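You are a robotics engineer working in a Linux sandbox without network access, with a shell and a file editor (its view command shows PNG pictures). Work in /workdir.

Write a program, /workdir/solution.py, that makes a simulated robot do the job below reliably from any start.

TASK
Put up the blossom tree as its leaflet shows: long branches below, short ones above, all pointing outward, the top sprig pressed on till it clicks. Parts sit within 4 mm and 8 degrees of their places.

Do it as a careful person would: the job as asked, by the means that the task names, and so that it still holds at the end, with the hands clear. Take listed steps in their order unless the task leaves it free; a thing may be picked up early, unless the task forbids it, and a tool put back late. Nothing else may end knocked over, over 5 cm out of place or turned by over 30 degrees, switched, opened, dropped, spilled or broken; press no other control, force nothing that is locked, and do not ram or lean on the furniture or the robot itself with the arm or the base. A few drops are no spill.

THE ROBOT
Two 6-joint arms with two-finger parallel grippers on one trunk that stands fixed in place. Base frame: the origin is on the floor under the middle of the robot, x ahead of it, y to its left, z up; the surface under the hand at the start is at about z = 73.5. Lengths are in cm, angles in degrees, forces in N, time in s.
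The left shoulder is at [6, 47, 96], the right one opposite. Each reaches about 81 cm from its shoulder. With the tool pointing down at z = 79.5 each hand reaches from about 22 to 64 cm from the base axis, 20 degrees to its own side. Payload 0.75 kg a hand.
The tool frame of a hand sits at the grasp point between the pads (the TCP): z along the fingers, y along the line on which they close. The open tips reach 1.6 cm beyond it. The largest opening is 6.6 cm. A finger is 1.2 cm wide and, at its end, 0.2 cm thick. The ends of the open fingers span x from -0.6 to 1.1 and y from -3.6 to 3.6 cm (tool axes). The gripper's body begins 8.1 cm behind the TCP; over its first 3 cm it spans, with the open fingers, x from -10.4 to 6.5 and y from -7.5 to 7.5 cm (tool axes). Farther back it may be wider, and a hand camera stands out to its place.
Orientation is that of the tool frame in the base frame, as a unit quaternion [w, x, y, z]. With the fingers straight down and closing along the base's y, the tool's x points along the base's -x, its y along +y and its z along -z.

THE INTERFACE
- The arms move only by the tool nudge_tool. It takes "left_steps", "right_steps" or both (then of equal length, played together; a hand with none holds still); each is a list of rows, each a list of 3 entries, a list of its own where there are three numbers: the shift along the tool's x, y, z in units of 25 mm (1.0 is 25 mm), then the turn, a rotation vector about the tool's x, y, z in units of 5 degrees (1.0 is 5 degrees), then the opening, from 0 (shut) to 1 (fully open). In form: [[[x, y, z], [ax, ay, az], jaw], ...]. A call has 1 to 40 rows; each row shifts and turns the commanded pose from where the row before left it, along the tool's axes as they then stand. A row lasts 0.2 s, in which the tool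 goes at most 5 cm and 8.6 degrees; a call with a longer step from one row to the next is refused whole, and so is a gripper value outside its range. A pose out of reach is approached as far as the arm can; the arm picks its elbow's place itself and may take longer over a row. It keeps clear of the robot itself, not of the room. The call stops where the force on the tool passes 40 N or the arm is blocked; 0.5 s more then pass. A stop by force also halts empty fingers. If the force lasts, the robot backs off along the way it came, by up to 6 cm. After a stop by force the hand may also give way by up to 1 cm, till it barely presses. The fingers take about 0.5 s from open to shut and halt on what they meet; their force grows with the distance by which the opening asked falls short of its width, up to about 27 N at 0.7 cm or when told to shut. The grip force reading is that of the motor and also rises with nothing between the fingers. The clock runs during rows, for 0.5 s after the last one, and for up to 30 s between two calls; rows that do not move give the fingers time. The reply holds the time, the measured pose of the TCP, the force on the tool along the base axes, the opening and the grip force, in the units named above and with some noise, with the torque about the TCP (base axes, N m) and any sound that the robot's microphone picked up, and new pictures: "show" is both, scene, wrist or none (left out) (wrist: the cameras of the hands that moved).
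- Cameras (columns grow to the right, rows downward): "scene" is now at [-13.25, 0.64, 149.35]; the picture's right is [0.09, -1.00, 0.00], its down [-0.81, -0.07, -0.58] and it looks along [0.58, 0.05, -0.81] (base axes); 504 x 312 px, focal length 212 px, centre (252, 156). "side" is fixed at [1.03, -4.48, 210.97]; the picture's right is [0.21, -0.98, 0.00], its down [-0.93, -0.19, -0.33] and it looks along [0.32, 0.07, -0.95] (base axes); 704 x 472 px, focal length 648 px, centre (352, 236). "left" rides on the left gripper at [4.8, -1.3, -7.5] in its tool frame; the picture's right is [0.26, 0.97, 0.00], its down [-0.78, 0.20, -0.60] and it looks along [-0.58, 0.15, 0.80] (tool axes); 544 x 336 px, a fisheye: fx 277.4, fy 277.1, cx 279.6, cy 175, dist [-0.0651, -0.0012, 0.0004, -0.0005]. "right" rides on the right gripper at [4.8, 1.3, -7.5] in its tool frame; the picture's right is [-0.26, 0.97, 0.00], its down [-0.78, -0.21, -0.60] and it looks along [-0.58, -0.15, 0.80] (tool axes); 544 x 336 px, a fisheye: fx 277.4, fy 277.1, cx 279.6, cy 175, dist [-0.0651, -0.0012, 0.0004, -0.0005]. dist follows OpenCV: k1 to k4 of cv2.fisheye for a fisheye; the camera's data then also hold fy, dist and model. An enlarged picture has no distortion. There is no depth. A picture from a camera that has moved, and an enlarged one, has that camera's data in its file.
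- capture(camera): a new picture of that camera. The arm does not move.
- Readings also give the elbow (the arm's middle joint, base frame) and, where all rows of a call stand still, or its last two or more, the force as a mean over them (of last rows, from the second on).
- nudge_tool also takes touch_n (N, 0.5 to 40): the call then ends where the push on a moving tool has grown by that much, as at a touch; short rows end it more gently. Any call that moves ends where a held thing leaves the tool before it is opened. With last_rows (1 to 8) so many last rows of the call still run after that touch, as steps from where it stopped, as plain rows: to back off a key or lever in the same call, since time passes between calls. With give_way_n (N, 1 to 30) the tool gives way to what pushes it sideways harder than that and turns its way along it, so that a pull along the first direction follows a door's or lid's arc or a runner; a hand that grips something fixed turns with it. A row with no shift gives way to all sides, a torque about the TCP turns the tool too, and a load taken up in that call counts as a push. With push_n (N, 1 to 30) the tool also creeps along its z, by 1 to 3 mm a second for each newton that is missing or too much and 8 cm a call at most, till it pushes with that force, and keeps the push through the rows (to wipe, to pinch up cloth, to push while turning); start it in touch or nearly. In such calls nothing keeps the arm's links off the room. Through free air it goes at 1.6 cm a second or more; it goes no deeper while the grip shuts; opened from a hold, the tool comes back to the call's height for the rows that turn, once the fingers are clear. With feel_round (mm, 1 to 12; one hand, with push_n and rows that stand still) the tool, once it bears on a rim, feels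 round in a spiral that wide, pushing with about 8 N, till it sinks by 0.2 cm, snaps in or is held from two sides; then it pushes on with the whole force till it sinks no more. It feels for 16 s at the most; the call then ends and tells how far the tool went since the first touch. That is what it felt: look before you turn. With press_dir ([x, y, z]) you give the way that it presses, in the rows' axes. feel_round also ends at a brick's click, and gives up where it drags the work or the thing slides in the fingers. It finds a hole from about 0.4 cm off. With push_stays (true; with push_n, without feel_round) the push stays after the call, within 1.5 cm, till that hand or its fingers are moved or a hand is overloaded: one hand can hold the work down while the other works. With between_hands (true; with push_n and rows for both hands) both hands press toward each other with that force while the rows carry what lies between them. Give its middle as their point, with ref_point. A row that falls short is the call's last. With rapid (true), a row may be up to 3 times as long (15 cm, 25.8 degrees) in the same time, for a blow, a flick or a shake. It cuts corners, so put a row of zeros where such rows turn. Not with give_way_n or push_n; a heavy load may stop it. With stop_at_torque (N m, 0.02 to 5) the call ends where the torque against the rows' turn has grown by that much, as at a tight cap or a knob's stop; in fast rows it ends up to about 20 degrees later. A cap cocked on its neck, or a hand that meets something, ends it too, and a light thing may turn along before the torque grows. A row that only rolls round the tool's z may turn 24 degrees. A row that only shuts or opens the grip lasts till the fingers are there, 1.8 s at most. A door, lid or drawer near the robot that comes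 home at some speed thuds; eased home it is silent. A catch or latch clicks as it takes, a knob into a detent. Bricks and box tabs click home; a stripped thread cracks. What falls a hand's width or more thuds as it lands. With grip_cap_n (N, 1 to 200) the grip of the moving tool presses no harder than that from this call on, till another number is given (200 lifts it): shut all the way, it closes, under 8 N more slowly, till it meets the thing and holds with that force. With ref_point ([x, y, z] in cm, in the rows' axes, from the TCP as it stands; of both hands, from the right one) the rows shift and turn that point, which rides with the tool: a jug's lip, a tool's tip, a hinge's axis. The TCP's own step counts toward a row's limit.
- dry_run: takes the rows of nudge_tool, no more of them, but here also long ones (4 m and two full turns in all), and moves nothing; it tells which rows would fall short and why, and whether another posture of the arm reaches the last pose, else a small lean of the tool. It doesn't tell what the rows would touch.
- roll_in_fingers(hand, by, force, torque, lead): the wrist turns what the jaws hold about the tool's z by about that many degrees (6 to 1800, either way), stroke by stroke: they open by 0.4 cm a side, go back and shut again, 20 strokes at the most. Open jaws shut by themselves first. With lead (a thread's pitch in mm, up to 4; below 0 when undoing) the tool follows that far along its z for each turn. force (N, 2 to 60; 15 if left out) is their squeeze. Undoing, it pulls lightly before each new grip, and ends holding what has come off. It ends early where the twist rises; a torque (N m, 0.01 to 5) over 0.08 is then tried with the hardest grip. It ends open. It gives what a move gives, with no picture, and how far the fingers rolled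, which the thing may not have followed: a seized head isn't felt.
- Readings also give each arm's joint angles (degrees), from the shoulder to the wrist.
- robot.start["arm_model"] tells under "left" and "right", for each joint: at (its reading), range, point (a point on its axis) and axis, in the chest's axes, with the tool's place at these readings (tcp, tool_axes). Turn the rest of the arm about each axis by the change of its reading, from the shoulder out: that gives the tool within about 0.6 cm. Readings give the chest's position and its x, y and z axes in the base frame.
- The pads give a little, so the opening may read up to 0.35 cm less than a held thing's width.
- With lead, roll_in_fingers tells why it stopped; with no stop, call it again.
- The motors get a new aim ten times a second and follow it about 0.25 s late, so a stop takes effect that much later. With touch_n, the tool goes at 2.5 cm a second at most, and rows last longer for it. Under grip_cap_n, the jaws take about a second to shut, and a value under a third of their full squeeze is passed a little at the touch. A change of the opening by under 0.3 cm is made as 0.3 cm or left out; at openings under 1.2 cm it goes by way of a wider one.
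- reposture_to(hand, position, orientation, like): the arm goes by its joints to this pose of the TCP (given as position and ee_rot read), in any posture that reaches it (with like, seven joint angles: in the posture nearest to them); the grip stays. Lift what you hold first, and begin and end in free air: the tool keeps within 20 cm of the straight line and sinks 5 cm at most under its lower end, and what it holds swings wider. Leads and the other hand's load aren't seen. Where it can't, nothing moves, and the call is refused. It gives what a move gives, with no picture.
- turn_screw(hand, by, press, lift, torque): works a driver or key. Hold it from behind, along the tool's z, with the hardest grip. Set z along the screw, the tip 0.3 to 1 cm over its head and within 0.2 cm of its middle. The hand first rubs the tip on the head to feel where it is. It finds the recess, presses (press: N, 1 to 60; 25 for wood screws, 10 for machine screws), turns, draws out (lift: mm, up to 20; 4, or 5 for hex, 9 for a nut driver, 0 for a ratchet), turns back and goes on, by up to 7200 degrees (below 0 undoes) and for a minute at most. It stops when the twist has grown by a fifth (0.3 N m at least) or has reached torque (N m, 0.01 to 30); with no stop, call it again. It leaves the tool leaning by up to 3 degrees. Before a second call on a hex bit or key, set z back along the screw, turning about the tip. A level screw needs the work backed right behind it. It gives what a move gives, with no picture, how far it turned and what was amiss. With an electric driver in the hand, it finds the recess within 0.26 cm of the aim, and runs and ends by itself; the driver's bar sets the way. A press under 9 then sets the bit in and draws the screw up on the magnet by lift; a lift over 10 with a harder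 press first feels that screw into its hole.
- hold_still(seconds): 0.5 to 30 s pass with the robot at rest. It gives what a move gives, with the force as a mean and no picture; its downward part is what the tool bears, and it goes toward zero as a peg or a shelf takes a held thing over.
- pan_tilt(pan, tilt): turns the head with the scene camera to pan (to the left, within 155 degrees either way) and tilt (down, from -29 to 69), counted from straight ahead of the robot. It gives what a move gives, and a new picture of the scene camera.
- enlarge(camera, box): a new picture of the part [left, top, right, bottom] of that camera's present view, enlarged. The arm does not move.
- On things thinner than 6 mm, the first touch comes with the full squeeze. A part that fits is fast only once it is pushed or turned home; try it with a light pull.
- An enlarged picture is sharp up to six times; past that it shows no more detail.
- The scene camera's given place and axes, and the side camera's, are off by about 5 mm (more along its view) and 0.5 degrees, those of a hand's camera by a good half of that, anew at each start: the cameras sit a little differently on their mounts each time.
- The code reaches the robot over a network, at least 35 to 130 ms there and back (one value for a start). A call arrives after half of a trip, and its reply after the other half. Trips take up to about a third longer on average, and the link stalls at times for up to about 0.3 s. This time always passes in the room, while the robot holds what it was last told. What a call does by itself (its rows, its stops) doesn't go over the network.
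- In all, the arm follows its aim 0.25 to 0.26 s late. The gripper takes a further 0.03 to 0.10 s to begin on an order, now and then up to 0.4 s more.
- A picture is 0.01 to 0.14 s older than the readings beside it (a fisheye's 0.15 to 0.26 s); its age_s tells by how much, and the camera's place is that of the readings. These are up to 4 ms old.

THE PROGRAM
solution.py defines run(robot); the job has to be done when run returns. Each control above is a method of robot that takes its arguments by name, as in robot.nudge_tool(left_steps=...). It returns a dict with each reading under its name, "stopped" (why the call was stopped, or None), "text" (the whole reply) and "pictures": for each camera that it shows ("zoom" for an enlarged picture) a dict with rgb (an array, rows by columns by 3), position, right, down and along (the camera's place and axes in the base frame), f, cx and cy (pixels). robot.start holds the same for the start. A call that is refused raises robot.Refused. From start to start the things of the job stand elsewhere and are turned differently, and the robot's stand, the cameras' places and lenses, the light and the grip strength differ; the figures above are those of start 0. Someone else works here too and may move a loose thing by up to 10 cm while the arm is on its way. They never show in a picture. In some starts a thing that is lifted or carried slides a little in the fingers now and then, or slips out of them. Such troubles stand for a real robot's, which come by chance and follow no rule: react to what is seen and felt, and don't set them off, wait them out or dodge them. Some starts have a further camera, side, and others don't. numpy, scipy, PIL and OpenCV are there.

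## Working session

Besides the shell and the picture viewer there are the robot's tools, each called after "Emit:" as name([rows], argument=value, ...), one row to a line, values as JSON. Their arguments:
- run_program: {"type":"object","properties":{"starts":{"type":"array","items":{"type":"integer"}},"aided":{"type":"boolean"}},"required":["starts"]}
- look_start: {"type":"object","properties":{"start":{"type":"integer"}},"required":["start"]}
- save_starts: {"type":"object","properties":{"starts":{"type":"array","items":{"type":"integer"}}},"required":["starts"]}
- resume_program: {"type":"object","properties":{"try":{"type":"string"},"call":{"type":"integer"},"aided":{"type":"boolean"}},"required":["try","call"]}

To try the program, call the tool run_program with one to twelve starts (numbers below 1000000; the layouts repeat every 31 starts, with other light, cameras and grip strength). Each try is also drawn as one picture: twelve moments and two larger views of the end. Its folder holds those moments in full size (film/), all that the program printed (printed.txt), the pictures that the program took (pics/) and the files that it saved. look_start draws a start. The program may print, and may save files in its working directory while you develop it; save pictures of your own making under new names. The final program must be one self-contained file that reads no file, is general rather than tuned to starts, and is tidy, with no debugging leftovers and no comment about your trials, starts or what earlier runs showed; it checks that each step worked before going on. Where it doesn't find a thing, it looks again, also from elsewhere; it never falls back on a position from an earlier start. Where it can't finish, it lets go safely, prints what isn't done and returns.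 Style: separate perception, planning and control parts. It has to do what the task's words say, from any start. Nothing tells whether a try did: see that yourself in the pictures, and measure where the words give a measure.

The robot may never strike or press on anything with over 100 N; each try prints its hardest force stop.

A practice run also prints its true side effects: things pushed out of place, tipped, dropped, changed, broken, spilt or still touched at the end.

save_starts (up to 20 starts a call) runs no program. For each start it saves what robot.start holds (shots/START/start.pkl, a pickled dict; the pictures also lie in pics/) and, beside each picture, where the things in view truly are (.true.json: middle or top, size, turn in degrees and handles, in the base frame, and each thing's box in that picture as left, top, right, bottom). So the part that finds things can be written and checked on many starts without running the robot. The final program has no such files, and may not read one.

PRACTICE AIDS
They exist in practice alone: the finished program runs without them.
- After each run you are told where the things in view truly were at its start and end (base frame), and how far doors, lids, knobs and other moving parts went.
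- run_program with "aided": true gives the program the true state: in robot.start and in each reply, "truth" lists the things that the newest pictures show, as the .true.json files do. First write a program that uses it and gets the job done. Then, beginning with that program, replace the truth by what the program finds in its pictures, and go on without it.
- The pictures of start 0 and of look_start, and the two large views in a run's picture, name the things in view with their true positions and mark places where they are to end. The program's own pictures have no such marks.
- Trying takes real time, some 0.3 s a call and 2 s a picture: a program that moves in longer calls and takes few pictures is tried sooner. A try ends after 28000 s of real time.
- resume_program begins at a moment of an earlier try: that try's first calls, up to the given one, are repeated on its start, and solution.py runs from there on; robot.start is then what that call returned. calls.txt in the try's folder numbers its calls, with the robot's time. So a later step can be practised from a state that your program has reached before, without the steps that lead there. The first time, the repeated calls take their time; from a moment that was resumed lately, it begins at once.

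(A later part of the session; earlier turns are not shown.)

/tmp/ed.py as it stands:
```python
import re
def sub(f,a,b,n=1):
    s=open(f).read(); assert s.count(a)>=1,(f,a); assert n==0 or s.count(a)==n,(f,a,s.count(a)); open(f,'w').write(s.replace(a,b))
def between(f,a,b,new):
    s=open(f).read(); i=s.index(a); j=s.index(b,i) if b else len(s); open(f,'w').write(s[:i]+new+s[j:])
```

```bash
cd /workdir && cat src/j_eyes.py
```

```text
from g_world import *

HEAD_PAN, HEAD_TILT, TILE = -3, 50, (105, 65)
GOOD_MATCH, CLOSE_MATCH = 0.55, 0.78
LEAST_EDGE = {"pot": 25, "trunk": 20, "long": 4.5, "short": 4.0, "sprig": 2.5}


class Eyes:
    """Takes pictures, and finds and follows the things of the kit in them."""

    def __init__(self, robot, room):
        self.robot, self.room = robot, room
        self.lenses = {camera: robot.start["pictures"][camera] for camera in HANDS}
        self.tints = {camera: [] for camera in (*HANDS, "scene")}

    def turn_head(self, pan=0.0, tilt=0.0):
        self.lenses["scene"] = self.robot.pan_tilt(pan=HEAD_PAN + pan, tilt=HEAD_TILT + tilt)["pictures"]["scene"]

    def eye(self, camera):
        lens, room = self.lenses[camera], self.room
        base = room.tool(camera) @ camera_mount(camera) if camera in HANDS else frame(lens["position"], lens["along"], lens["right"])
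        return base @ room.belief.value[camera]

    def spots(self, camera, points):
        """Where points lie in the camera's plain picture."""
        lens, X = self.lenses[camera], apply(inv(self.eye(camera)), points)
        radius = np.hypot(X[:, 0], X[:, 1]) + 1e-9
        angle = np.minimum(np.arctan2(radius, X[:, 2]), 1.4)
        bent = angle * (1 + lens["dist"][0] * angle ** 2 + lens["dist"][1] * angle ** 4) if camera in HANDS else np.tan(angle)
        return [lens["cx"], lens["cy"]] + X[:, :2] * (lens["f"] * bent / radius)[:, None]

    def enlarge(self, camera, box):
        return self.robot.enlarge(camera=camera, box=[int(edge) for edge in box])["pictures"]["zoom"]

    def view(self, camera, picture, distance):
        tint = board_tint(picture["rgb"])
        self.tints[camera] += [] if tint is None else [tint]
        tint = np.median(self.tints[camera] or self.tints["scene"] or [BOARD_TINT], 0)
        return View(picture, camera, tint, distance, dict(self.room.joints), dict(self.room.openings))

    def shoot(self, camera, centre, radius):
        """An enlarged view of a ball of the room, in a list; empty if the camera does not face it."""
        eye, size = self.eye(camera), np.array(self.lenses[camera]["rgb"].shape[1::-1])
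        distance = apply(inv(eye), centre)[2]
        if distance < 3:
            return []
        spots = self.spots(camera, apply(frame(centre, centre - eye[:3, 3], eye[:3, 0]), circle(radius, 0)))
        rim = [60, 0] if camera in HANDS else [0, 0]
        low, high = np.maximum(spots.min(0), rim), np.minimum(spots.max(0), size - rim)
        if (high - low).min() < 20:
            return []
        return [self.view(camera, self.enlarge(camera, np.r_[low, high]), distance)]

    def panorama(self):
        """The whole table in one sharp view, joined from enlarged tiles of the scene camera."""
        spots = self.spots("scene", grid([22, 82], [-48, 40], [74, 84]))
        low, high = np.maximum(spots.min(0), 0), np.minimum(spots.max(0), self.lenses["scene"]["rgb"].shape[1::-1])
        corners = grid(*[np.linspace(a, b - size, int(np.ceil((b - a) / (size - 1)))).astype(int) for a, b, size in zip(low, high, TILE)])
        tiles = [self.enlarge("scene", np.r_[corner, corner + TILE]) for corner in corners]
        centres = np.array([[tile["cx"], tile["cy"]] for tile in tiles])
        centre = centres.max(0)
        size = (centre - centres.min(0) + tiles[0]["rgb"].shape[1::-1]).astype(int)
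        rgb = np.zeros((size[1], size[0], 3), np.uint8)
        for tile, offset in zip(tiles, centre - centres):
            cv2.warpAffine(tile["rgb"], np.c_[np.eye(2), offset], size.tolist(), rgb, cv2.INTER_LINEAR, cv2.BORDER_TRANSPARENT)
        return self.view("scene", {**tiles[0], "rgb": rgb, "cx": centre[0], "cy": centre[1]}, 98)

    def shots(self, views):
        return [(view, self.room.belief.camera(view)) for view in views]

    def fronts(self, view, without):
        """What may stand in front of a thing in this view."""
        return self.room.things(without, view.joints) + self.room.limbs(HANDS, view.joints, view.openings)

    def screens(self, views, without):
        return [view.screen(self.fronts(view, without) + [(BLOCKS, self.room.place(self.room.board))], camera) for view, camera in self.shots(views)]

    def best_fit(self, views, guesses, screens, prior=None):
        """Of guesses (model, pose), the one whose edges and colours suit best: score, model, pose, and edge lengths."""
        shots, fits = self.shots(views), []
        for model, T in guesses:
            T, (matched, open_) = snap(model, shots, T, screens)
            score = agreement(model, shots, T[None], 0.15)[0] + 0.5 * matched - 0.15 * open_ + (prior or self.gravity(model))(T[None])[0]
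            fits.append((score, model, T, np.array([matched, open_])))
        return max(fits, key=lambda fit: fit[0])

    def polish(self, views, fit, screens):
        """Try small changes of a fit whose edges don't suit closely."""
        for _ in range(3):
            _, model, T, (matched, open_) = fit
            if matched < CLOSE_MATCH * open_:
                tried = jiggle(np.repeat(T[None], 6, 0), model.shape.middle, RANDOM.normal(size=(6, 6)) * spread(0.2, 3))
                fit = max(fit, self.best_fit(views, [(model, guess) for guess in tried], screens), key=lambda fit: fit[0])
        return fit

    def near(self, belief, views, body, screens):
        """The best fit for a body within its doubt: the pose, and the lengths of edge matched and open to view."""
        model, T = body.form, belief.place(body, views[-1].joints)
        middle, A = apply(T, model.shape.middle), belief.sway(views[-1], body)
        doubt = A @ belief.cov @ A.T + np.diag(spread(0.06, 0.4) ** 2)
        firmness = np.linalg.inv(doubt)

        def prior(poses):
            d = np.c_[apply(poses, [model.shape.middle])[:, 0] - middle, rotvec(poses[:, :3, :3] @ T[:3, :3].T)]
            return -0.4 * np.sqrt(np.einsum("ni,ij,nj->n", d, firmness, d) + 4)

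        fit = self.best_fit(views, [(model, T)], screens, prior)
        if fit[3][0] < CLOSE_MATCH * fit[3][1]:
            for view, camera in self.shots(views):
                view.uncover()
                view.cover(self.fronts(view, [body]), camera, apply(inv(camera), middle)[2] - 1, -0.05)
            steps = RANDOM.multivariate_normal(np.zeros(6), doubt, 2000) * RANDOM.uniform(0, 2, (2000, 1))
            poses = jiggle(np.repeat(T[None], len(steps), 0), model.shape.middle, steps)
            poses, _ = climb(model, self.shots(views), poses, prior, np.minimum(np.sqrt(np.diag(doubt)), spread(0.5, 9)), 15)
            fit = max(fit, self.best_fit(views, [(model, guess) for guess in poses[:3]], screens, prior), key=lambda fit: fit[0])
        return fit[2:]

    def reconcile(self, belief, sights):
        """Fit the belief to those of the sights that agree: the length of edge that they match, the belief, and these sights."""
        while sights:
            fitted, lengths = belief.trace(sights)
            good = (lengths[:, 0] > 0.35 * lengths[:, 1]) & (lengths[:, 0] > 1)
            for body in {sight.body for sight in sights}:
                own = np.array([sight.body is body for sight in sights])
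                matched, open_ = lengths[own].sum(0)
                good &= ~own | (matched > max(GOOD_MATCH * open_, LEAST_EDGE[body.model.name]))
            if good.all():
                return lengths, fitted, sights
            sights = [sight for sight, keep in zip(sights, good) if keep]
        return np.zeros((0, 2)), belief, []

    def observe(self, views, *bodies):
        """Refine the poses of bodies from views; returns those that were found where they were thought to be."""
        room = self.room
        if not views:
            return []
        for body in bodies:
            body.form = body.model
            if body.model is SPRIG and body.hand:
                body.form = SPRIG.squeezed(room.belief.value[body][1, :3], min((room.openings[body.hand] + 0.1) / CAP_WIDTH, 1))
        sights, open_ = [], 0
        for body in bodies:
            screens = self.screens(views, [body])
            guess, lengths = self.near(room.belief, views, body, screens)
            sights, open_ = sights + [Sight(view, body, hides, guess) for view, hides in zip(views, screens)], open_ + lengths[1] * len(views)
        fit = self.reconcile(room.belief, sights)
        self.first = fit
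        self.second = None
        if len(views) > 1:
            loose = room.belief.copy()
            for hand in HANDS:
                loose.loosen(("joints", hand), np.full(6, np.radians(0.3)))
            singly = [(sight, *self.near(loose, [sight.view], sight.body, [sight.hides])) for sight in sights]
            self.singly = singly
            self.second = self.reconcile(loose, [sight._replace(guess=guess) for sight, guess, lengths in singly if lengths[0] > GOOD_MATCH * lengths[1]])
            if self.second[0][:, 0].sum() > 1.1 * fit[0][:, 0].sum():
                fit = self.second
        self.open_ = open_
        room.belief = fit[1]
        return [body for body in bodies if any(sight.body is body for sight in fit[2])]

    def track(self, views, doubts):
        """Observe bodies that may each have moved by some doubt, or by much more if need be; True if all were seen."""
        before = self.room.belief
        seen = list(doubts)
        for _ in range(2):
            self.room.belief = before.copy()
            for body, sigma in doubts.items():
                self.room.belief.loosen(body, sigma * (1 if body in seen else 4), body.grasp.point if body.hand else None)
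            seen = self.observe(views, *doubts)
            if len(seen) == len(doubts):
                return True
        return False

    def track_in_seat(self, views, body, seat):
        """Observe a part that has been let go in a seat, where only its height is in doubt; True if it was seen there."""
        host = self.room.host(body.model)
        if not self.track(views, {host: STANDING}):
            return False
        self.room.belief.tie(body, host, seat, IN_SEAT)
        return bool(self.observe(views, body))

    def presence(self, views, body, paint=None):
        """How much of the body (cm2) the colours show where it is thought to be, less what they show to be otherwise."""
        self.clear_known(views, [body])
        return agreement(body.model, self.shots(views), self.room.place(body)[None], 0.15, paint)[0] if views else 0.0

    def check_tree(self, views):
        """Doubt the mounted parts that the colours speak against."""
        room = self.room
        for index, seat in list(room.mounted.items()):
            part = room.doubt(index)
            if self.presence(views, part) > -2:
                room.mounted[index] = seat
                room.forget(part)

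    def find_board(self, view):
        """Find the board by its colour, then by its edges; the upper and the lower edge of its near side are easily mixed up."""
        t, (x, y) = np.linspace(-1, 1, 14), BOARD_HALF
        rim = np.r_[np.c_[np.full(14, -x), y * t], np.c_[25 * t - 6, np.full(14, y)], np.c_[25 * t - 6, np.full(14, -y)]]
        outward = np.repeat([[-1, 0], [0, 1], [0, -1]], 14, 0)
        X = np.r_[np.c_[rim - outward, np.zeros(len(rim))], np.c_[rim + 1.2 * outward, np.full(len(rim), TABLE_TOP - BOARD_TOP)]]
        poses = upright(grid(np.arange(46, 76, 0.7), np.arange(-22, 16, 0.7), [BOARD_TOP], np.arange(-7.5, 8, 1.5)))
        contrast = view.blurred(view.layer("board") - view.layer("table") - view.layer("bark"), 0.7)
        seen = view.read(contrast[None], 0, view.pixel(apply(inv(self.room.belief.camera(view)) @ poses, X)))
        score = seen[:, :len(rim)].mean(1) - seen[:, len(rim):].mean(1)
        if score.max() > 0.6:
            belief, board, T = self.room.belief, self.room.board, poses[score.argmax()]
            belief.put(board, T, spread([1, 1, 0.02], [0.02, 0.02, 1]))
            T = belief.trace([(view, board, None)], {board: T}, (1, 0.6, 0.3))[0].value[board]
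            fits = [belief.trace([(view, board, None)], {board: T @ shift(x)}, (0.3, 0.2, 0.15)) for x in (-0.9, -0.45, 0, 0.45)]
            self.room.belief = max(fits, key=lambda fit: fit[1][0, 0])[0]

    def field(self, heights):
        """Points of a grid over the board and the table round it, outside the leaflet."""
        X = grid(np.arange(-37, 22, 0.5), np.arange(-48, 45, 0.5), heights)
        return apply(self.room.place(self.room.board), X[(X[:, 0] < 10) | (np.abs(X[:, 1]) > 21)])

    def resting(self, model, turns, spot, eye):
        """Poses that rest on the board with the model's coloured part where the eye sees the spot."""
        T, balls, heart = turns.copy(), carry(turns, model.shape.balls), apply(turns, [model.heart])[:, 0]
        height = BOARD_TOP - 0.2 - (balls[..., 2] - balls[..., 3]).min(-1) + heart[:, 2]
        T[:, :3, 3] = eye + (spot - eye) * ((height - eye[2]) / (spot[2] - eye[2]))[:, None] - heart
        return T

    def gravity(self, model):
        def prior(T):
            gap = 0 * T[:, 0, 0] if model is TRUNK and self.room.planted else self.room.floor_gap(model, T)
            return -3 * np.maximum(-gap - 0.3, 0) - 1.5 * np.clip(gap - 0.3, 0, 3)
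        return prior

    def clear_known(self, views, without=(), decoy=PRINTED_BLOSSOMS):
        """Take what is known, and the leaflet's pictures of the kit, out of the search."""
        for view, camera in self.shots(views):
            view.uncover()
            view.cover(self.fronts(view, without) + [(decoy, self.room.place(self.room.board))], camera)

    def adopt(self, views, body, fit, sigma):
        """Take a fitted pose for the body's, if its edges bear that out."""
        _, _, T, (matched, open_) = fit
        self.room.belief.put(body, T, sigma)
        return matched > GOOD_MATCH * open_ and bool(self.observe(views, body))

    def find_pot(self, views):
        pot, shots = self.room.pot, self.shots(views)
        self.room.forget(pot)
        self.clear_known(views, decoy=LEAFLET)
        for spot in patches(shots, "moss", self.field([MOSS_TOP]), 3, 2):
            around = np.arange(-3, 3.1, 0.5)
            poses = upright(grid(spot[0] + around, spot[1] + around, [BOARD_TOP], np.arange(-45, 45, 5)))
            poses, _ = climb(POT, shots, poses, lambda T: 0, spread([0.5, 0.5, 0], [0, 0, 6]), 15)
            fit = self.best_fit(views, [(POT, T) for T in poses[:2]], self.screens(views, [pot]))
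            level = upright([[*fit[2][:2, 3], BOARD_TOP, yaw_of(fit[2])]])[0]
            if self.adopt(views, pot, (0, POT, level, fit[3]), spread([0.6, 0.6, 0.03], [0.1, 0.1, 4])):
                return
        self.room.forget(pot)

    def trunk_guesses(self, shots):
        """Likely poses of the trunk, standing, leaning or lying, where its sockets show."""
        spots = patches(shots, "socket", self.field([3, 6, 9, 12] if len(shots) > 1 else [8]), 0.7, 7)
        if not spots:
            return []
        spot, around, poses = np.median(spots, 0), np.arange(-4, 4.1, 1), []
        standing, rise = np.array([turn(2, yaw) for yaw in range(0, 360, 8)]), all_turns()[:, 2, 2]
        for turns, offsets in ((standing, around), (all_turns()[rise >= 0.6], around[1::2]), (all_turns()[np.abs(rise) < 0.6], around[1::2])):
            resting = self.resting(TRUNK, turns, spot, shots[0][1][:3, 3])
            poses += list(climb(TRUNK, shots, np.concatenate([shift(x, y) @ resting for x, y in grid(offsets, offsets)]), self.gravity(TRUNK))[0][:2])
        poses = np.array([climb(TRUNK, shots, (T @ turn(2, 90 * k))[None], self.gravity(TRUNK), keep=6)[0][0] for T in poses for k in range(4)])
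        return poses[np.argsort(-agreement(TRUNK, shots, poses, 0.15))[:5]]

    def find_trunk(self, views):
        room = self.room
        room.forget(room.trunk)
        for potted in [True] * (room.planted and room.known(room.pot)) + [False]:
            self.clear_known(views, decoy=LEAFLET)
            poses = room.place(room.pot) @ np.array(TRUNK_SEATS) if potted else self.trunk_guesses(self.shots(views))
            if len(poses):
                screens = self.screens(views, [room.trunk, "mounted"])
                fit = self.polish(views, self.best_fit(views, [(TRUNK, T) for T in poses], screens), screens)
                if self.adopt(views, room.trunk, fit, spread(0.5, 4)):
                    room.planted = potted
                    return
                room.forget(room.trunk)

    def hanging(self, point, spot):
        """Poses in all orientations with a point of the thing at the spot."""
        poses = all_turns().copy()
        poses[:, :3, 3] = spot - apply(poses, [point])[:, 0]
        return poses

    def holder_guesses(self, shots, model, spot):
        """The likeliest pose of a branch in a holder with its blossoms near the spot, if the colours allow one."""
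        stands = self.room.place(self.room.board) @ STANDS
        score = agreement(model, shots, stands, 0.4) - 99 * (np.linalg.norm(apply(stands, [model.heart])[:, 0] - spot, axis=1) > 8)
        return [(model, stands[score.argmax()])] if model is not SPRIG and score.max() > 0 else []

    def nearby_guesses(self, shots, model, T):
        """Likely poses of a part that was thought to lie so."""
        poses = [T, *climb(model, shots, T[None], self.gravity(model), keep=6)[0][:2]]
        return [(model, guess) for guess in poses] + self.holder_guesses(shots, model, apply(T, model.heart))

    def blossom_guesses(self, shots, spot):
        """For each kind of part, likely poses with its blossoms at the spot."""
        guesses = []
        for model in (LONG, SHORT, SPRIG):
            poses = self.hanging(model.heart, spot) if len(shots) > 1 else self.resting(model, all_turns(), spot, shots[0][1][:3, 3])
            guesses += [(model, T) for T in climb(model, shots, poses, self.gravity(model))[0][:3]] + self.holder_guesses(shots, model, spot)
        return guesses

    def peg_guesses(self, shots, spot):
        poses = self.hanging([0, 0, -BRANCH_PEG / 2], spot)
        return [(model, T) for model in (LONG, SHORT) for T in climb(model, shots, poses, self.gravity(model), spread(0.2, 9))[0][:2]]

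    def find_parts(self, views, centre=None, radius=7.5):
        """Find the loose parts that aren't known for sure: all from one far view, or those round a point from close views.

        A part is sure once close views bear its edges out, and for as long as no view's colours speak against it."""
        room, shots, close = self.room, self.shots(views), centre is not None
        for part in room.loose():
            part.sure = part.sure and self.presence(views, part) > -1 and room.gap(part.model, room.place(part), [part]) > -0.9
        old = [(part, room.place(part)) for part in room.loose() if not (part.sure or close and norm(room.middle(part) - centre) > radius)]
        X = centre + grid(*[np.arange(-radius, radius, 0.5)] * 3) if close else self.field([2])
        X = X[(np.linalg.norm((X - centre)[:, :2], axis=1) < radius) & (X[:, 2] > TABLE_TOP)] if close else X
        for part, _ in old:
            room.forget(part)
        self.clear_known(views)
        lots, found = [self.nearby_guesses(shots, part.model, T) for part, T in old], []
        for _ in range(2):
            lots += [self.blossom_guesses(shots, spot) for spot in patches(shots, "bloom", X, 1.5, 3 if close else 12)]
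            lots += [self.peg_guesses(shots, spot) for spot in patches(shots, "peg", X, 0.35, 2 * close)]
            screens = self.screens(views, [])
            for _, model, T, (matched, open_) in sorted((self.best_fit(views, lot, screens) for lot in lots), key=lambda fit: -fit[0]):
                whole, blossoms = (agreement(model, shots, T[None], 0.15, paint)[0] for paint in (None, "bloom"))
                sharp = matched > max(0.8 * open_, 2.5 * LEAST_EDGE[model.name])
                if whole > 1.5 and blossoms > 0.3 - 1.3 * sharp and room.gap(model, T) > -0.9:
                    found.append(room.add(model, T, spread(0.4, 6)))
                    for view, camera in shots:
                        view.cover([(model.shape, T)], camera)
            lots = []
            self.clear_known(views)
        for part, T in old:
            likely = max(agreement(part.model, shots, T[None], 0.15, paint)[0] for paint in (None, "bloom")[:1 + close]) > -1
            if likely and room.gap(part.model, T) > -0.5:
                room.add(part.model, T, spread(0.4, 6))
        for part in found:
            part.sure = close and bool(self.observe(views, part))
```

```bash
cd /workdir && cat src/g_world.py
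```

```text
from f_vision import *

SHOT_SLACK, HOME = spread(0.03, 0.1), 0.25
STANDING, IN_SEAT = spread([0.15, 0.15, 0.03], [0.3, 0.3, 1]), spread([0.04, 0.04, 0.4], 1.5)
TABLE = Shape([block([0, -40, TABLE_TOP - BOARD_TOP - 5], [36, 90, 5]), block([45, 0, 40], [12, 120, 60])])
ROBOT = Shape([block([-12, 0, 70], [30, 70, 13.5]), block([-10, 0, 110], [12, 18, 40], 2)])


def twists(F, point):
    """How a point moves and turns for each small step of the frame F along and about its own axes."""
    R = F[:3, :3]
    return np.block([[R, np.cross(R.T, point - F[:3, 3]).T], [np.zeros((3, 3)), R]])


class Body:
    """One thing of the kit, lying in the room or held in a hand."""

    def __init__(self, model):
        self.model = self.form = model
        self.hand, self.grasp, self.sure, self.failures = None, None, False, 0


class Lodging(NamedTuple):
    """A seat that a thing has entered, and how far the thing still stands out of it."""
    index: int
    seat: np.ndarray
    height: float


class Sight(NamedTuple):
    """A body in a view, the test of what hides it there, and the pose in which the view seems to show it."""
    view: View
    body: Body
    hides: object
    guess: np.ndarray


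class Belief:
    """An extended Kalman filter over the joints' offsets, the cameras' mounts and the things' poses."""

    def __init__(self):
        self.value, self.cov = {}, np.zeros((0, 0))
        for hand in HANDS:
            self.put(("joints", hand), np.zeros(6), np.radians([1.5, 1.5, 1.5, 2.5, 2.5, 2.5]))
            self.put(hand, np.eye(4), spread(0.3, 0.4))
        self.put("scene", np.eye(4), spread([0.5, 0.5, 1.0], 0.5))

    def copy(self):
        twin = Belief.__new__(Belief)
        twin.value, twin.cov = dict(self.value), self.cov.copy()
        return twin

    def span(self, key):
        first = 6 * list(self.value).index(key)
        return slice(first, first + 6)

    def put(self, key, value, sigma):
        """Set a part of the state anew; a body's doubt is about its middle, in the axes of the room or of its hand."""
        if key not in self.value:
            self.cov = np.pad(self.cov, (0, 6))
        self.value[key] = value
        at = self.span(key)
        self.cov[at], self.cov[:, at] = 0, 0
        self.loosen(key, sigma)

    def loosen(self, key, sigma, pivot=None):
        """Add doubt; a body may turn about a point of its own."""
        at, L = self.span(key), np.eye(6)
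        if pivot is not None:
            L = twists(pose(p=apply(self.value[key], pivot)), apply(self.value[key], key.model.shape.middle))
        self.cov[at, at] += (L * np.square(sigma)) @ L.T

    def drop(self, key):
        at = self.span(key)
        self.cov = np.delete(np.delete(self.cov, at, 0), at, 1)
        del self.value[key]

    def nudge(self, step):
        for key, s in zip(list(self.value), step.reshape(-1, 6)):
            T = self.value[key]
            if isinstance(key, Body):
                self.value[key] = moved(T, s, apply(T, key.model.shape.middle))
            else:
                self.value[key] = T + s if T.ndim == 1 else T @ pose(rot(s[3:]), s[:3])

    def tool(self, hand, joints):
        return forward(hand, joints[hand] + self.value["joints", hand])

    def camera(self, view):
        base = self.tool(view.camera, view.joints) @ camera_mount(view.camera) if view.camera in HANDS else view.given
        return base @ self.value[view.camera] @ self.value.get(view, np.eye(4))

    def place(self, body, joints):
        return self.value[body] if body.hand is None else self.tool(body.hand, joints) @ self.value[body]

    def swing(self, body, joints, point):
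        """How a point that rides on the body moves and turns in the room with each part of the state."""
        middle, A = apply(self.place(body, joints), body.model.shape.middle), np.zeros((6, len(self.cov)))
        A[:, self.span(body)] = twists(pose(self.tool(body.hand, joints)[:3, :3] if body.hand else None, middle), point)
        if body.hand:
            A[:, self.span(("joints", body.hand))] = jacobian(body.hand, joints[body.hand] + self.value["joints", body.hand], point)
        return A

    def sway(self, view, body):
        """The same for the body's middle as the view's camera sees it."""
        middle = apply(self.place(body, view.joints), body.model.shape.middle)
        A = self.swing(body, view.joints, middle)
        for key in (view.camera, view):
            if key in self.value:
                A[:, self.span(key)] = -twists(self.camera(view), middle)
        if view.camera in HANDS:
            A[:, self.span(("joints", view.camera))] -= jacobian(view.camera, view.joints[view.camera] + self.value["joints", view.camera], middle)
        return A

    def doubt(self, A):
        """The size, in cm and in degrees, of the error of a pose that changes with the state as A tells."""
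        variance = np.diag(A @ self.cov @ A.T)
        return np.sqrt(variance[:3].sum()), np.degrees(np.sqrt(variance[3:].sum()))

    def hand_to(self, body, hand, joints):
        """From now on the body rides in that hand, or rests in the room."""
        T, at = self.place(body, joints), self.span(body)
        middle, F = apply(T, body.model.shape.middle), np.eye(len(self.cov))
        F[at] = self.swing(body, joints, middle)
        if hand:
            tool = self.tool(hand, joints)
            F[at, self.span(("joints", hand))] -= jacobian(hand, joints[hand] + self.value["joints", hand], middle)
            F[at], T = np.kron(np.eye(2), tool[:3, :3].T) @ F[at], inv(tool) @ T
        self.value[body], self.cov, body.hand = T, F @ self.cov @ F.T, hand
        self.loosen(body, spread(0.02, 0.1))

    def tie(self, body, host, seat, sigma):
        """Set a body on a seat of its host, so that it shares the host's doubt."""
        self.value[body], F = self.value[host] @ seat, np.eye(len(self.cov))
        F[self.span(body)] = self.swing(host, None, apply(self.value[body], body.model.shape.middle))
        self.cov = F @ self.cov @ F.T
        self.loosen(body, sigma, np.zeros(3))

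    def trace(self, sights, reaches=(0.2, 0.12, 0.08)):
        """Fit the outlines of sights; returns the new belief, and for each sight the lengths of edge matched and open to view."""
        new = self.copy()
        views = list(dict.fromkeys(sight.view for sight in sights))
        for view in views:
            new.put(view, np.eye(4), SHOT_SLACK)
        prior, total = np.linalg.inv(new.cov), np.zeros(len(new.cov))
        for reach in (None, *reaches):
            marks = [view.edges(body.form, inv(new.camera(view)) @ (new.place(body, view.joints) if reach else guess), reach or 0.1, hides)
                     for view, body, hides, guess in sights]
            for _ in range(3 if reach else 4):
                H, g, lengths = prior.copy(), prior @ total, []
                for (view, body, _, _), mark in zip(sights, marks):
                    h, slope, length = edge_terms(view, new.camera(view), new.place(body, view.joints), body.model, mark, reach or np.inf)
                    A = new.sway(view, body)
                    H, g, lengths = H + A.T @ h @ A, g + A.T @ slope, lengths + [length]
                step = -np.linalg.solve(H, g)
                new.nudge(step)
                total += step
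        new.cov = np.linalg.inv(H)
        for view in views:
            new.drop(view)
        return new, np.array(lengths)


class Room:
    """All that is known: the belief, the things, how far the tree is built, and the arms' latest readings."""

    def __init__(self):
        self.belief, self.joints, self.openings = Belief(), {}, {}
        self.board, self.pot, self.trunk = Body(BOARD), Body(POT), Body(TRUNK)
        self.parts, self.mounted, self.planted, self.clicked = [], {}, False, False

    def known(self, body):
        return body in self.belief.value

    def place(self, body):
        return self.belief.place(body, self.joints)

    def middle(self, body):
        return apply(self.place(body), body.model.shape.middle)

    def posture(self, hand):
        return self.joints[hand] + self.belief.value["joints", hand]

    def tool(self, hand):
        return forward(hand, self.posture(hand))

    def load(self, hand):
        return next((body for body in [self.trunk] + self.parts if body.hand == hand), None)

    def held(self):
        return self.load("left") or self.load("right")

    def loose(self):
        return [part for part in self.parts if part.hand is None and not self.lodging(part)]

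    def host(self, model):
        return self.pot if model is TRUNK else self.trunk

    def due(self):
        """The kind of part that the leaflet asks for next; None once the tree stands."""
        return next((model for index, (model, _) in enumerate(PLACES) if index not in self.mounted), None) if self.planted else TRUNK

    def missing(self):
        """The kinds of which fewer have been made out than the tree needs."""
        wanted = [model for index, (model, _) in enumerate(PLACES) if index not in self.mounted]
        lacking = {model for model in wanted if sum(part.sure and part.model is model for part in self.parts) < wanted.count(model)}
        return lacking | {body.model for body in (self.pot, self.trunk) if not self.known(body)}

    def free_seats(self, model):
        """The seats, by number, that are open to this kind of part, in its host's frame."""
        if model is TRUNK:
            return {} if self.planted else dict(enumerate(TRUNK_SEATS))
        return {index: seat for index, (kind, seat) in enumerate(PLACES) if self.planted and kind is model and index not in self.mounted}

    def lodging(self, body):
        """The free seat in or just over which a thing has been let go, if any."""
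        host = self.host(body.model)
        if body.hand is None and self.known(body) and self.known(host):
            T = inv(self.place(host)) @ self.place(body)
            for index, seat in self.free_seats(body.model).items():
                seat = seat @ turn(2, yaw_of(T) * (body.model is SPRIG))
                offset = apply(inv(seat), T[:3, 3])
                if norm(offset[:2]) < 0.7 and -1 < offset[2] < DEPTH[body.model.name] + 2 and apart(T, seat)[1] < 15:
                    return Lodging(index, seat, offset[2])
        return None

    def book(self):
        """Count the things as done that are known to be home in their seats."""
        for body in [self.trunk] + [part for part in self.parts if part.sure]:
            at = self.lodging(body)
            if at and at.height < HOME and body is self.trunk:
                self.planted = True
            elif at and at.height < HOME and (self.clicked or body.model is not SPRIG):
                self.mounted[at.index] = at.seat
                self.forget(body)

    def doubt(self, index):
        """Take a mounted part for one that has yet to be seen in its seat."""
        seat = self.mounted.pop(index)
        return self.add(PLACES[index][0], self.place(self.trunk) @ seat, IN_SEAT)

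    def plugged(self, body):
        """Whether a thing's peg stands in a hole: of a holder, of the pot or of the trunk."""
        hosts = [(BLOCKS, self.place(self.board))] + self.things([body, "mounted", *self.parts])
        peg = apply(self.place(body), TIPS[body.model.name] + np.outer([0, 1], UP))
        return clearance(hosts, np.c_[peg, [0, 0]]) < -0.1

    def add(self, model, T, sigma):
        self.parts.append(Body(model))
        self.belief.put(self.parts[-1], T, sigma)
        return self.parts[-1]

    def forget(self, body):
        if self.known(body):
            self.belief.drop(body)
        body.hand, body.sure, self.parts = None, False, [part for part in self.parts if part is not body]

    def things(self, without=(), joints=None):
        """Shapes and poses of the kit."""
        bodies = [body for body in [self.pot, self.trunk] + self.parts if self.known(body) and body not in without]
        things = [(body.model.shape, self.belief.place(body, joints or self.joints)) for body in bodies]
        if self.known(self.trunk) and "mounted" not in without:
            things += [(PLACES[index][0].shape, self.place(self.trunk) @ seat) for index, seat in self.mounted.items()]
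        return things

    def furniture(self, sunk=0.0):
        board = self.place(self.board)
        return [(BOARD.shape, board @ shift(z=-sunk)), (TABLE, board @ shift(z=-sunk)), (BLOCKS, board), (LEAFLET, board), (ROBOT, np.eye(4))]

    def limbs(self, hands=HANDS, joints=None, openings=None):
        """Shapes and poses of the hands and the arms, as they are or as they were at these readings."""
        postures = {hand: (joints or self.joints)[hand] + self.belief.value["joints", hand] for hand in hands}
        return ([(gripper((openings or self.openings)[hand]), forward(hand, q)) for hand, q in postures.items()]
                + [(arm_shape(hand, q), np.eye(4)) for hand, q in postures.items()])

    def obstacles(self, hand, without=()):
        return self.things([self.load(hand), *without]) + self.furniture() + self.limbs([OTHER[hand]])

    def gap(self, model, T, without=()):
        """How far a part that lies so stays from the rest of the kit."""
        return clearance(self.things(without), carry(T, model.shape.balls))

    def floor_gap(self, model, T):
        """Height of the lowest point over the pot, the board or the table, for each pose of a stack."""
        balls = carry(inv(self.place(self.board)) @ T, model.shape.balls)
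        floor = np.where((np.abs(balls[..., :2]) < BOARD_HALF).all(-1), 0, TABLE_TOP - BOARD_TOP)
        if model is not POT and self.known(self.pot):
            floor[(np.abs(apply(inv(self.place(self.pot)) @ T, model.shape.balls[:, :3])[..., :2]) < 5).all(-1)] = MOSS_TOP
        return (balls[..., 2] - balls[..., 3] - floor).min(-1)
```

```bash
cd /workdir && cat dev/d11.py && cat dev/ed.py && cat dev/use.sh && ls runs | tail -40 && cat src/k_control.py
```

```text
import sys,glob,time,os
from p1 import *
import probe
from probe import undump,draw
def txt(fit): return ' '.join(f"{s.view.camera[0]}:{s.body.model.name[:2]} {l[0]:.0f}/{l[1]:.0f}" for s,l in zip(fit[2],fit[0]))
files=sorted(sum((glob.glob(f'runs/{p}*/dump/*lost*') for p in sys.argv[1:]),[]))
for f in files:
    try: E,views,bodies=undump(f)
    except Exception as e: continue
    if len(views)<2: continue
    R=E.room; t=time.time(); before=R.belief; out=probe._observe(E,views,*bodies)
    rel=lambda B: inv(B.place(bodies[-1],R.joints))@B.place(bodies[0],R.joints)
    print(f[5:].replace('/dump/',' ')[:-9],f'{time.time()-t:.1f}s',f'{E.open_:.0f}','| 1:',txt(E.first),'| 2:',txt(E.second),'|','2' if R.belief is E.second[1] else '1',len(out),len(bodies),'%.2f %.1f'%apart(rel(before),rel(R.belief)),flush=True)
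import re
def _f(f): return f if '.' in f else f'/workdir/src/{f}.py'
def sub(f,a,b,n=1):
    f=_f(f)
    s=open(f).read(); assert s.count(a)>=1,(f,a); assert n==0 or s.count(a)==n,(f,a,s.count(a)); open(f,'w').write(s.replace(a,b))
def between(f,a,b,new):
    f=_f(f)
    s=open(f).read(); i=s.index(a); j=s.index(b,i) if b else len(s); open(f,'w').write(s[:i]+new+s[j:])
#!/bin/bash
# solution.py := instrumented development version; optional checkpoint to resume from
cat > /workdir/solution.py <<EOT
import sys; sys.path[:0]=['/workdir/dev','/workdir/src']
import probe
def run(robot): probe.main(robot,'$1' or None)
EOT
050_start202
050_start50
050_start80
050_start85
050_start87
050_start88
050_start89
050_start92
051_start311
051_start314
051_start317
051_start320
051_start323
051_start326
051_start329
051_start331
051_start332
051_start335
051_start338
051_start340
052_start340
053_start340
054_start340
055_start340
056_start129
056_start340
056_start76
056_start92
057_start402
057_start403
057_start404
057_start405
057_start406
057_start407
057_start408
057_start409
057_start410
057_start411
057_start412
057_start413
import re
from j_eyes import *
from i_grasps import *

# A joint rests off its command by a sag, and by a friction band against its last move; both grow with its load.
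SAG, SAG_SLOPE = np.radians([0, -0.12, 0, 0, 0, 0]), np.radians([0, -0.85, -0.95, -5.8, -3.5, 0])
BAND, BAND_SLOPE = np.radians([0.23, 0.18, 0.2, 0.09, 0.07, 0.15]), np.radians([0, 0.37, 0.35, 0.8, 0.7, 0])
CARRIED = np.array([[1.2, 1, 1], [1.2, 1, 1], [0, 1, 1], [0, 0, 1], [0, 0, 1], [0, 0, 1]])
STICK = np.radians([0.1, 0.25, 0.3, 0.45, 0.45, 0.3])
STIFFNESS = np.array([60.0, 250.0, 200.0, 25.0, 40.0, 12.0]) * 100
MOST_EXTRA, OVERTRAVEL = np.radians(1.2), np.radians([2, 2, 5, 2, 2, 2])
FULL_GRIP, LIGHT_GRIP = 200, 12


class Link:
    """The robot's controls; it listens for the sprig's catch, and turns a refusal into a setback."""

    def __init__(self, robot, room):
        self.robot, self.room, self.start = robot, room, robot.start

    def __getattr__(self, control):
        def call(**arguments):
            try:
                reply = getattr(self.robot, control)(**arguments)
            except self.robot.Refused as refusal:
                raise Setback(f"{control} was refused: {refusal}") from None
            for sound in re.findall(r"snap|pop", " ".join(re.findall(r"^heard.*", reply["text"], re.MULTILINE))):
                self.room.clicked = sound == "snap"
            return reply
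        return call


def lag(hand, q):
    """The sag and the friction band of each joint."""
    T, axes, points = chain(hand, q)
    masses = np.stack([points[2], points[3], apply(T, [-1, 0, -12])])
    load = -(np.cross(axes[:, None], masses - points[:, None])[..., 2] * CARRIED).sum(1) / 100
    return SAG + SAG_SLOPE * load, BAND + BAND_SLOPE * np.abs(load)


class Arm:
    """Drives one arm in joint space, allowing for the sag and friction of its soft joints."""

    def __init__(self, robot, room, hand):
        self.robot, self.room, self.hand = robot, room, hand
        self.take(robot.start)
        self.asked, self.extra, self.aim, self.adrift = FULL_OPENING, np.zeros(6), self.read, True

    def take(self, reply):
        """Keep a reply's readings; the joint readings are refined by the finer reading of the position."""
        for hand in HANDS:
            q = np.radians(np.delete(reply[hand + "_joint angles"], 2))
            tcp = forward(hand, q)[:3, 3]
            J = jacobian(hand, q, tcp)[:3]
            self.room.joints[hand] = q + J.T @ np.linalg.solve(J @ J.T + 400 * np.eye(3), reply[hand + "_position"] - tcp)
            self.room.openings[hand] = reply[hand + "_grip_width"]

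    @property
    def read(self):
        return self.room.joints[self.hand]

    @property
    def q(self):
        return self.room.posture(self.hand)

    @property
    def tool(self):
        return self.room.tool(self.hand)

    def rows(self, aims, pace):
        """Rows of the robot's steps that lead the command through these joint angles."""
        rows, last = [], self.aim
        for aim in aims:
            count = 1 + int(np.abs(aim - last).max() / np.radians(11 * pace))
            while True:
                T = forward(self.hand, np.linspace(last, aim, count + 1))
                step = inv(T[:-1]) @ T[1:]
                turns = np.degrees(rotvec(step[:, :3, :3]))
                excess = max(np.linalg.norm(step[:, :3, 3], axis=1).max() / 4.0, np.linalg.norm(turns, axis=1).max() / 8.4) / pace
                if excess <= 1:
                    break
                count = max(count + 1, int(count * excess))
            rows += [[(s[:3, 3] / 2.5).tolist(), (w / 5).tolist(), self.asked / FULL_OPENING] for s, w in zip(step, turns)]
            last = aim
        return rows

    def command(self, aims, pace=1.0, rest=0, **options):
        rows = self.rows(list(aims) + [aims[-1]] * rest, pace)
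        for first in range(0, len(rows), 40):
            self.adrift, adrift = True, self.adrift
            reply = self.robot.nudge_tool(**{self.hand + "_steps": rows[first:first + 40]}, **options)
            self.take(reply)
            if reply["stopped"]:
                self.aim, self.extra = self.read + lag(self.hand, self.read)[0], np.zeros(6)
                raise Setback(f"the {self.hand} arm stopped: {reply['stopped']}")
            self.adrift = adrift
        self.aim = np.array(aims[-1])

    def learn(self, extra, gain):
        """Correct the model of the joints' lag; too large a correction means that the command has drifted."""
        self.extra = np.clip(self.extra + gain * np.clip(extra - self.extra, -MOST_EXTRA, MOST_EXTRA), -MOST_EXTRA, MOST_EXTRA)
        self.adrift = self.adrift or np.abs(extra).max() > 1.5 * MOST_EXTRA

    def follow(self, path, pace=1.0, rest=1, corners=False, free=True, force=None):
        """Go through joint waypoints, the first being where the arm is; a force (point, vector) is led in on the way."""
        path, before = np.array(path) - self.room.belief.value["joints", self.hand], self.read
        count, self.extra = len(path) - 1, self.extra * (not corners)
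        ahead = path[np.minimum(np.arange(count) + (1 if corners else 3), count)] - path[:-1]
        ahead[-1] = path[-1] - path[max(count - (1 if corners else 3), 0)]
        sense = np.clip(ahead / np.radians(0.06), -1, 1)
        sag, band = np.swapaxes([lag(self.hand, q) for q in path[1:]], 0, 1)
        aims = path[1:] + sag + sense * band + self.extra
        if force is not None:
            aims += np.linspace(0, 1, count + 1)[1:, None] * (force[1] @ jacobian(self.hand, self.q, force[0])[:3]) / STIFFNESS
        self.command(np.repeat(aims, 2, 0)[:-1] if corners else aims, pace, rest)
        if free:
            sag, band = lag(self.hand, self.read)
            sliding = (self.read - before) * np.trunc(sense[-1]) > np.radians(0.08)
            self.learn(np.where(sliding, self.aim - self.read - sag - sense[-1] * band, self.extra), 0.4 if corners else 0.7)

    def glide(self, path, goal, slack, **options):
        """Go through close joint waypoints that lead to a goal; the tool has to end within `slack` of it."""
        path = np.clip(path, np.minimum(JOINT_LOW - OVERTRAVEL, self.q), np.maximum(JOINT_HIGH + OVERTRAVEL, self.q))
        if apart(forward(self.hand, path[-1]), goal)[0] > 0.3 * slack or np.abs(np.diff(path, axis=0)).max() > 0.3:
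            raise Setback(f"the {self.hand} arm can't reach that far")
        self.follow(path, **options)
        if apart(self.tool, goal)[0] > slack:
            raise Setback(f"the {self.hand} hand was held up on its way")

    def slide(self, goal, step=0.6, slack=1.0, **options):
        """Move the tool in a straight line."""
        self.glide(line(self.hand, self.q, goal, step), goal, slack, **options)

    def relax(self, force=None):
        """Stop pressing or pulling on what the hand holds, but for this force."""
        self.follow([self.q, self.q], rest=2, free=False, force=force)

    def settle(self, goal, away, point, tolerance):
        """Bring a point of the tool to where the goal has it: come up anew from the side `away`, allowing for the last miss."""
        target = nearest_posture(self.hand, goal, self.q)
        back = nearest_posture(self.hand, pose(p=0.3 * away) @ goal, target) - target
        target = target - self.room.belief.value["joints", self.hand]
        sense, (sag, band) = np.where(back < 0, 1, -1), lag(self.hand, target)
        wind = back - 2.2 * sense * (band + STICK)
        for limit in tolerance + 0.02 * np.arange(7):
            miss = apply(self.tool, point) - apply(goal, point)
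            if norm(miss - 0.4 * (miss @ away) * away) < limit and apart(self.tool, goal)[1] < 10 * limit:
                break
            self.command(target + sag + sense * band + self.extra + np.outer([1, 1, 0.64, 0.32, 0], wind), rest=1)
            self.learn(self.extra + target - self.read, 0.7)

    def grip(self, opening, force=FULL_GRIP, rest=2):
        self.asked = min(opening, FULL_OPENING)
        self.command([self.aim], rest=rest + 5 * (force < FULL_GRIP), grip_cap_n=force)
        return self.room.openings[self.hand]

    def pinch(self, force):
        """Shut the fingers slowly, so that they don't flick the thing away, and only then squeeze; the opening tells what they hold."""
        with suppress(Setback):
            self.grip(0, LIGHT_GRIP)
        return self.grip(0, force)

    def anchor(self):
        """Make the robot's command, which drifts a little with each row, agree with ours again where the arm is; only in free air."""
        self.aim, self.extra = self.read + lag(self.hand, self.read)[0], np.zeros(6)
        T, angles = forward(self.hand, self.aim), np.degrees(self.aim).tolist()
        quaternion = np.roll(Rotation.from_matrix(T[:3, :3]).as_quat(), 1)
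        self.adrift = False
        with suppress(Setback):
            self.take(self.robot.reposture_to(hand=self.hand, position=T[:3, 3].tolist(), orientation=quaternion.tolist(),
                                              like=angles[:2] + [0.0] + angles[2:]))
```

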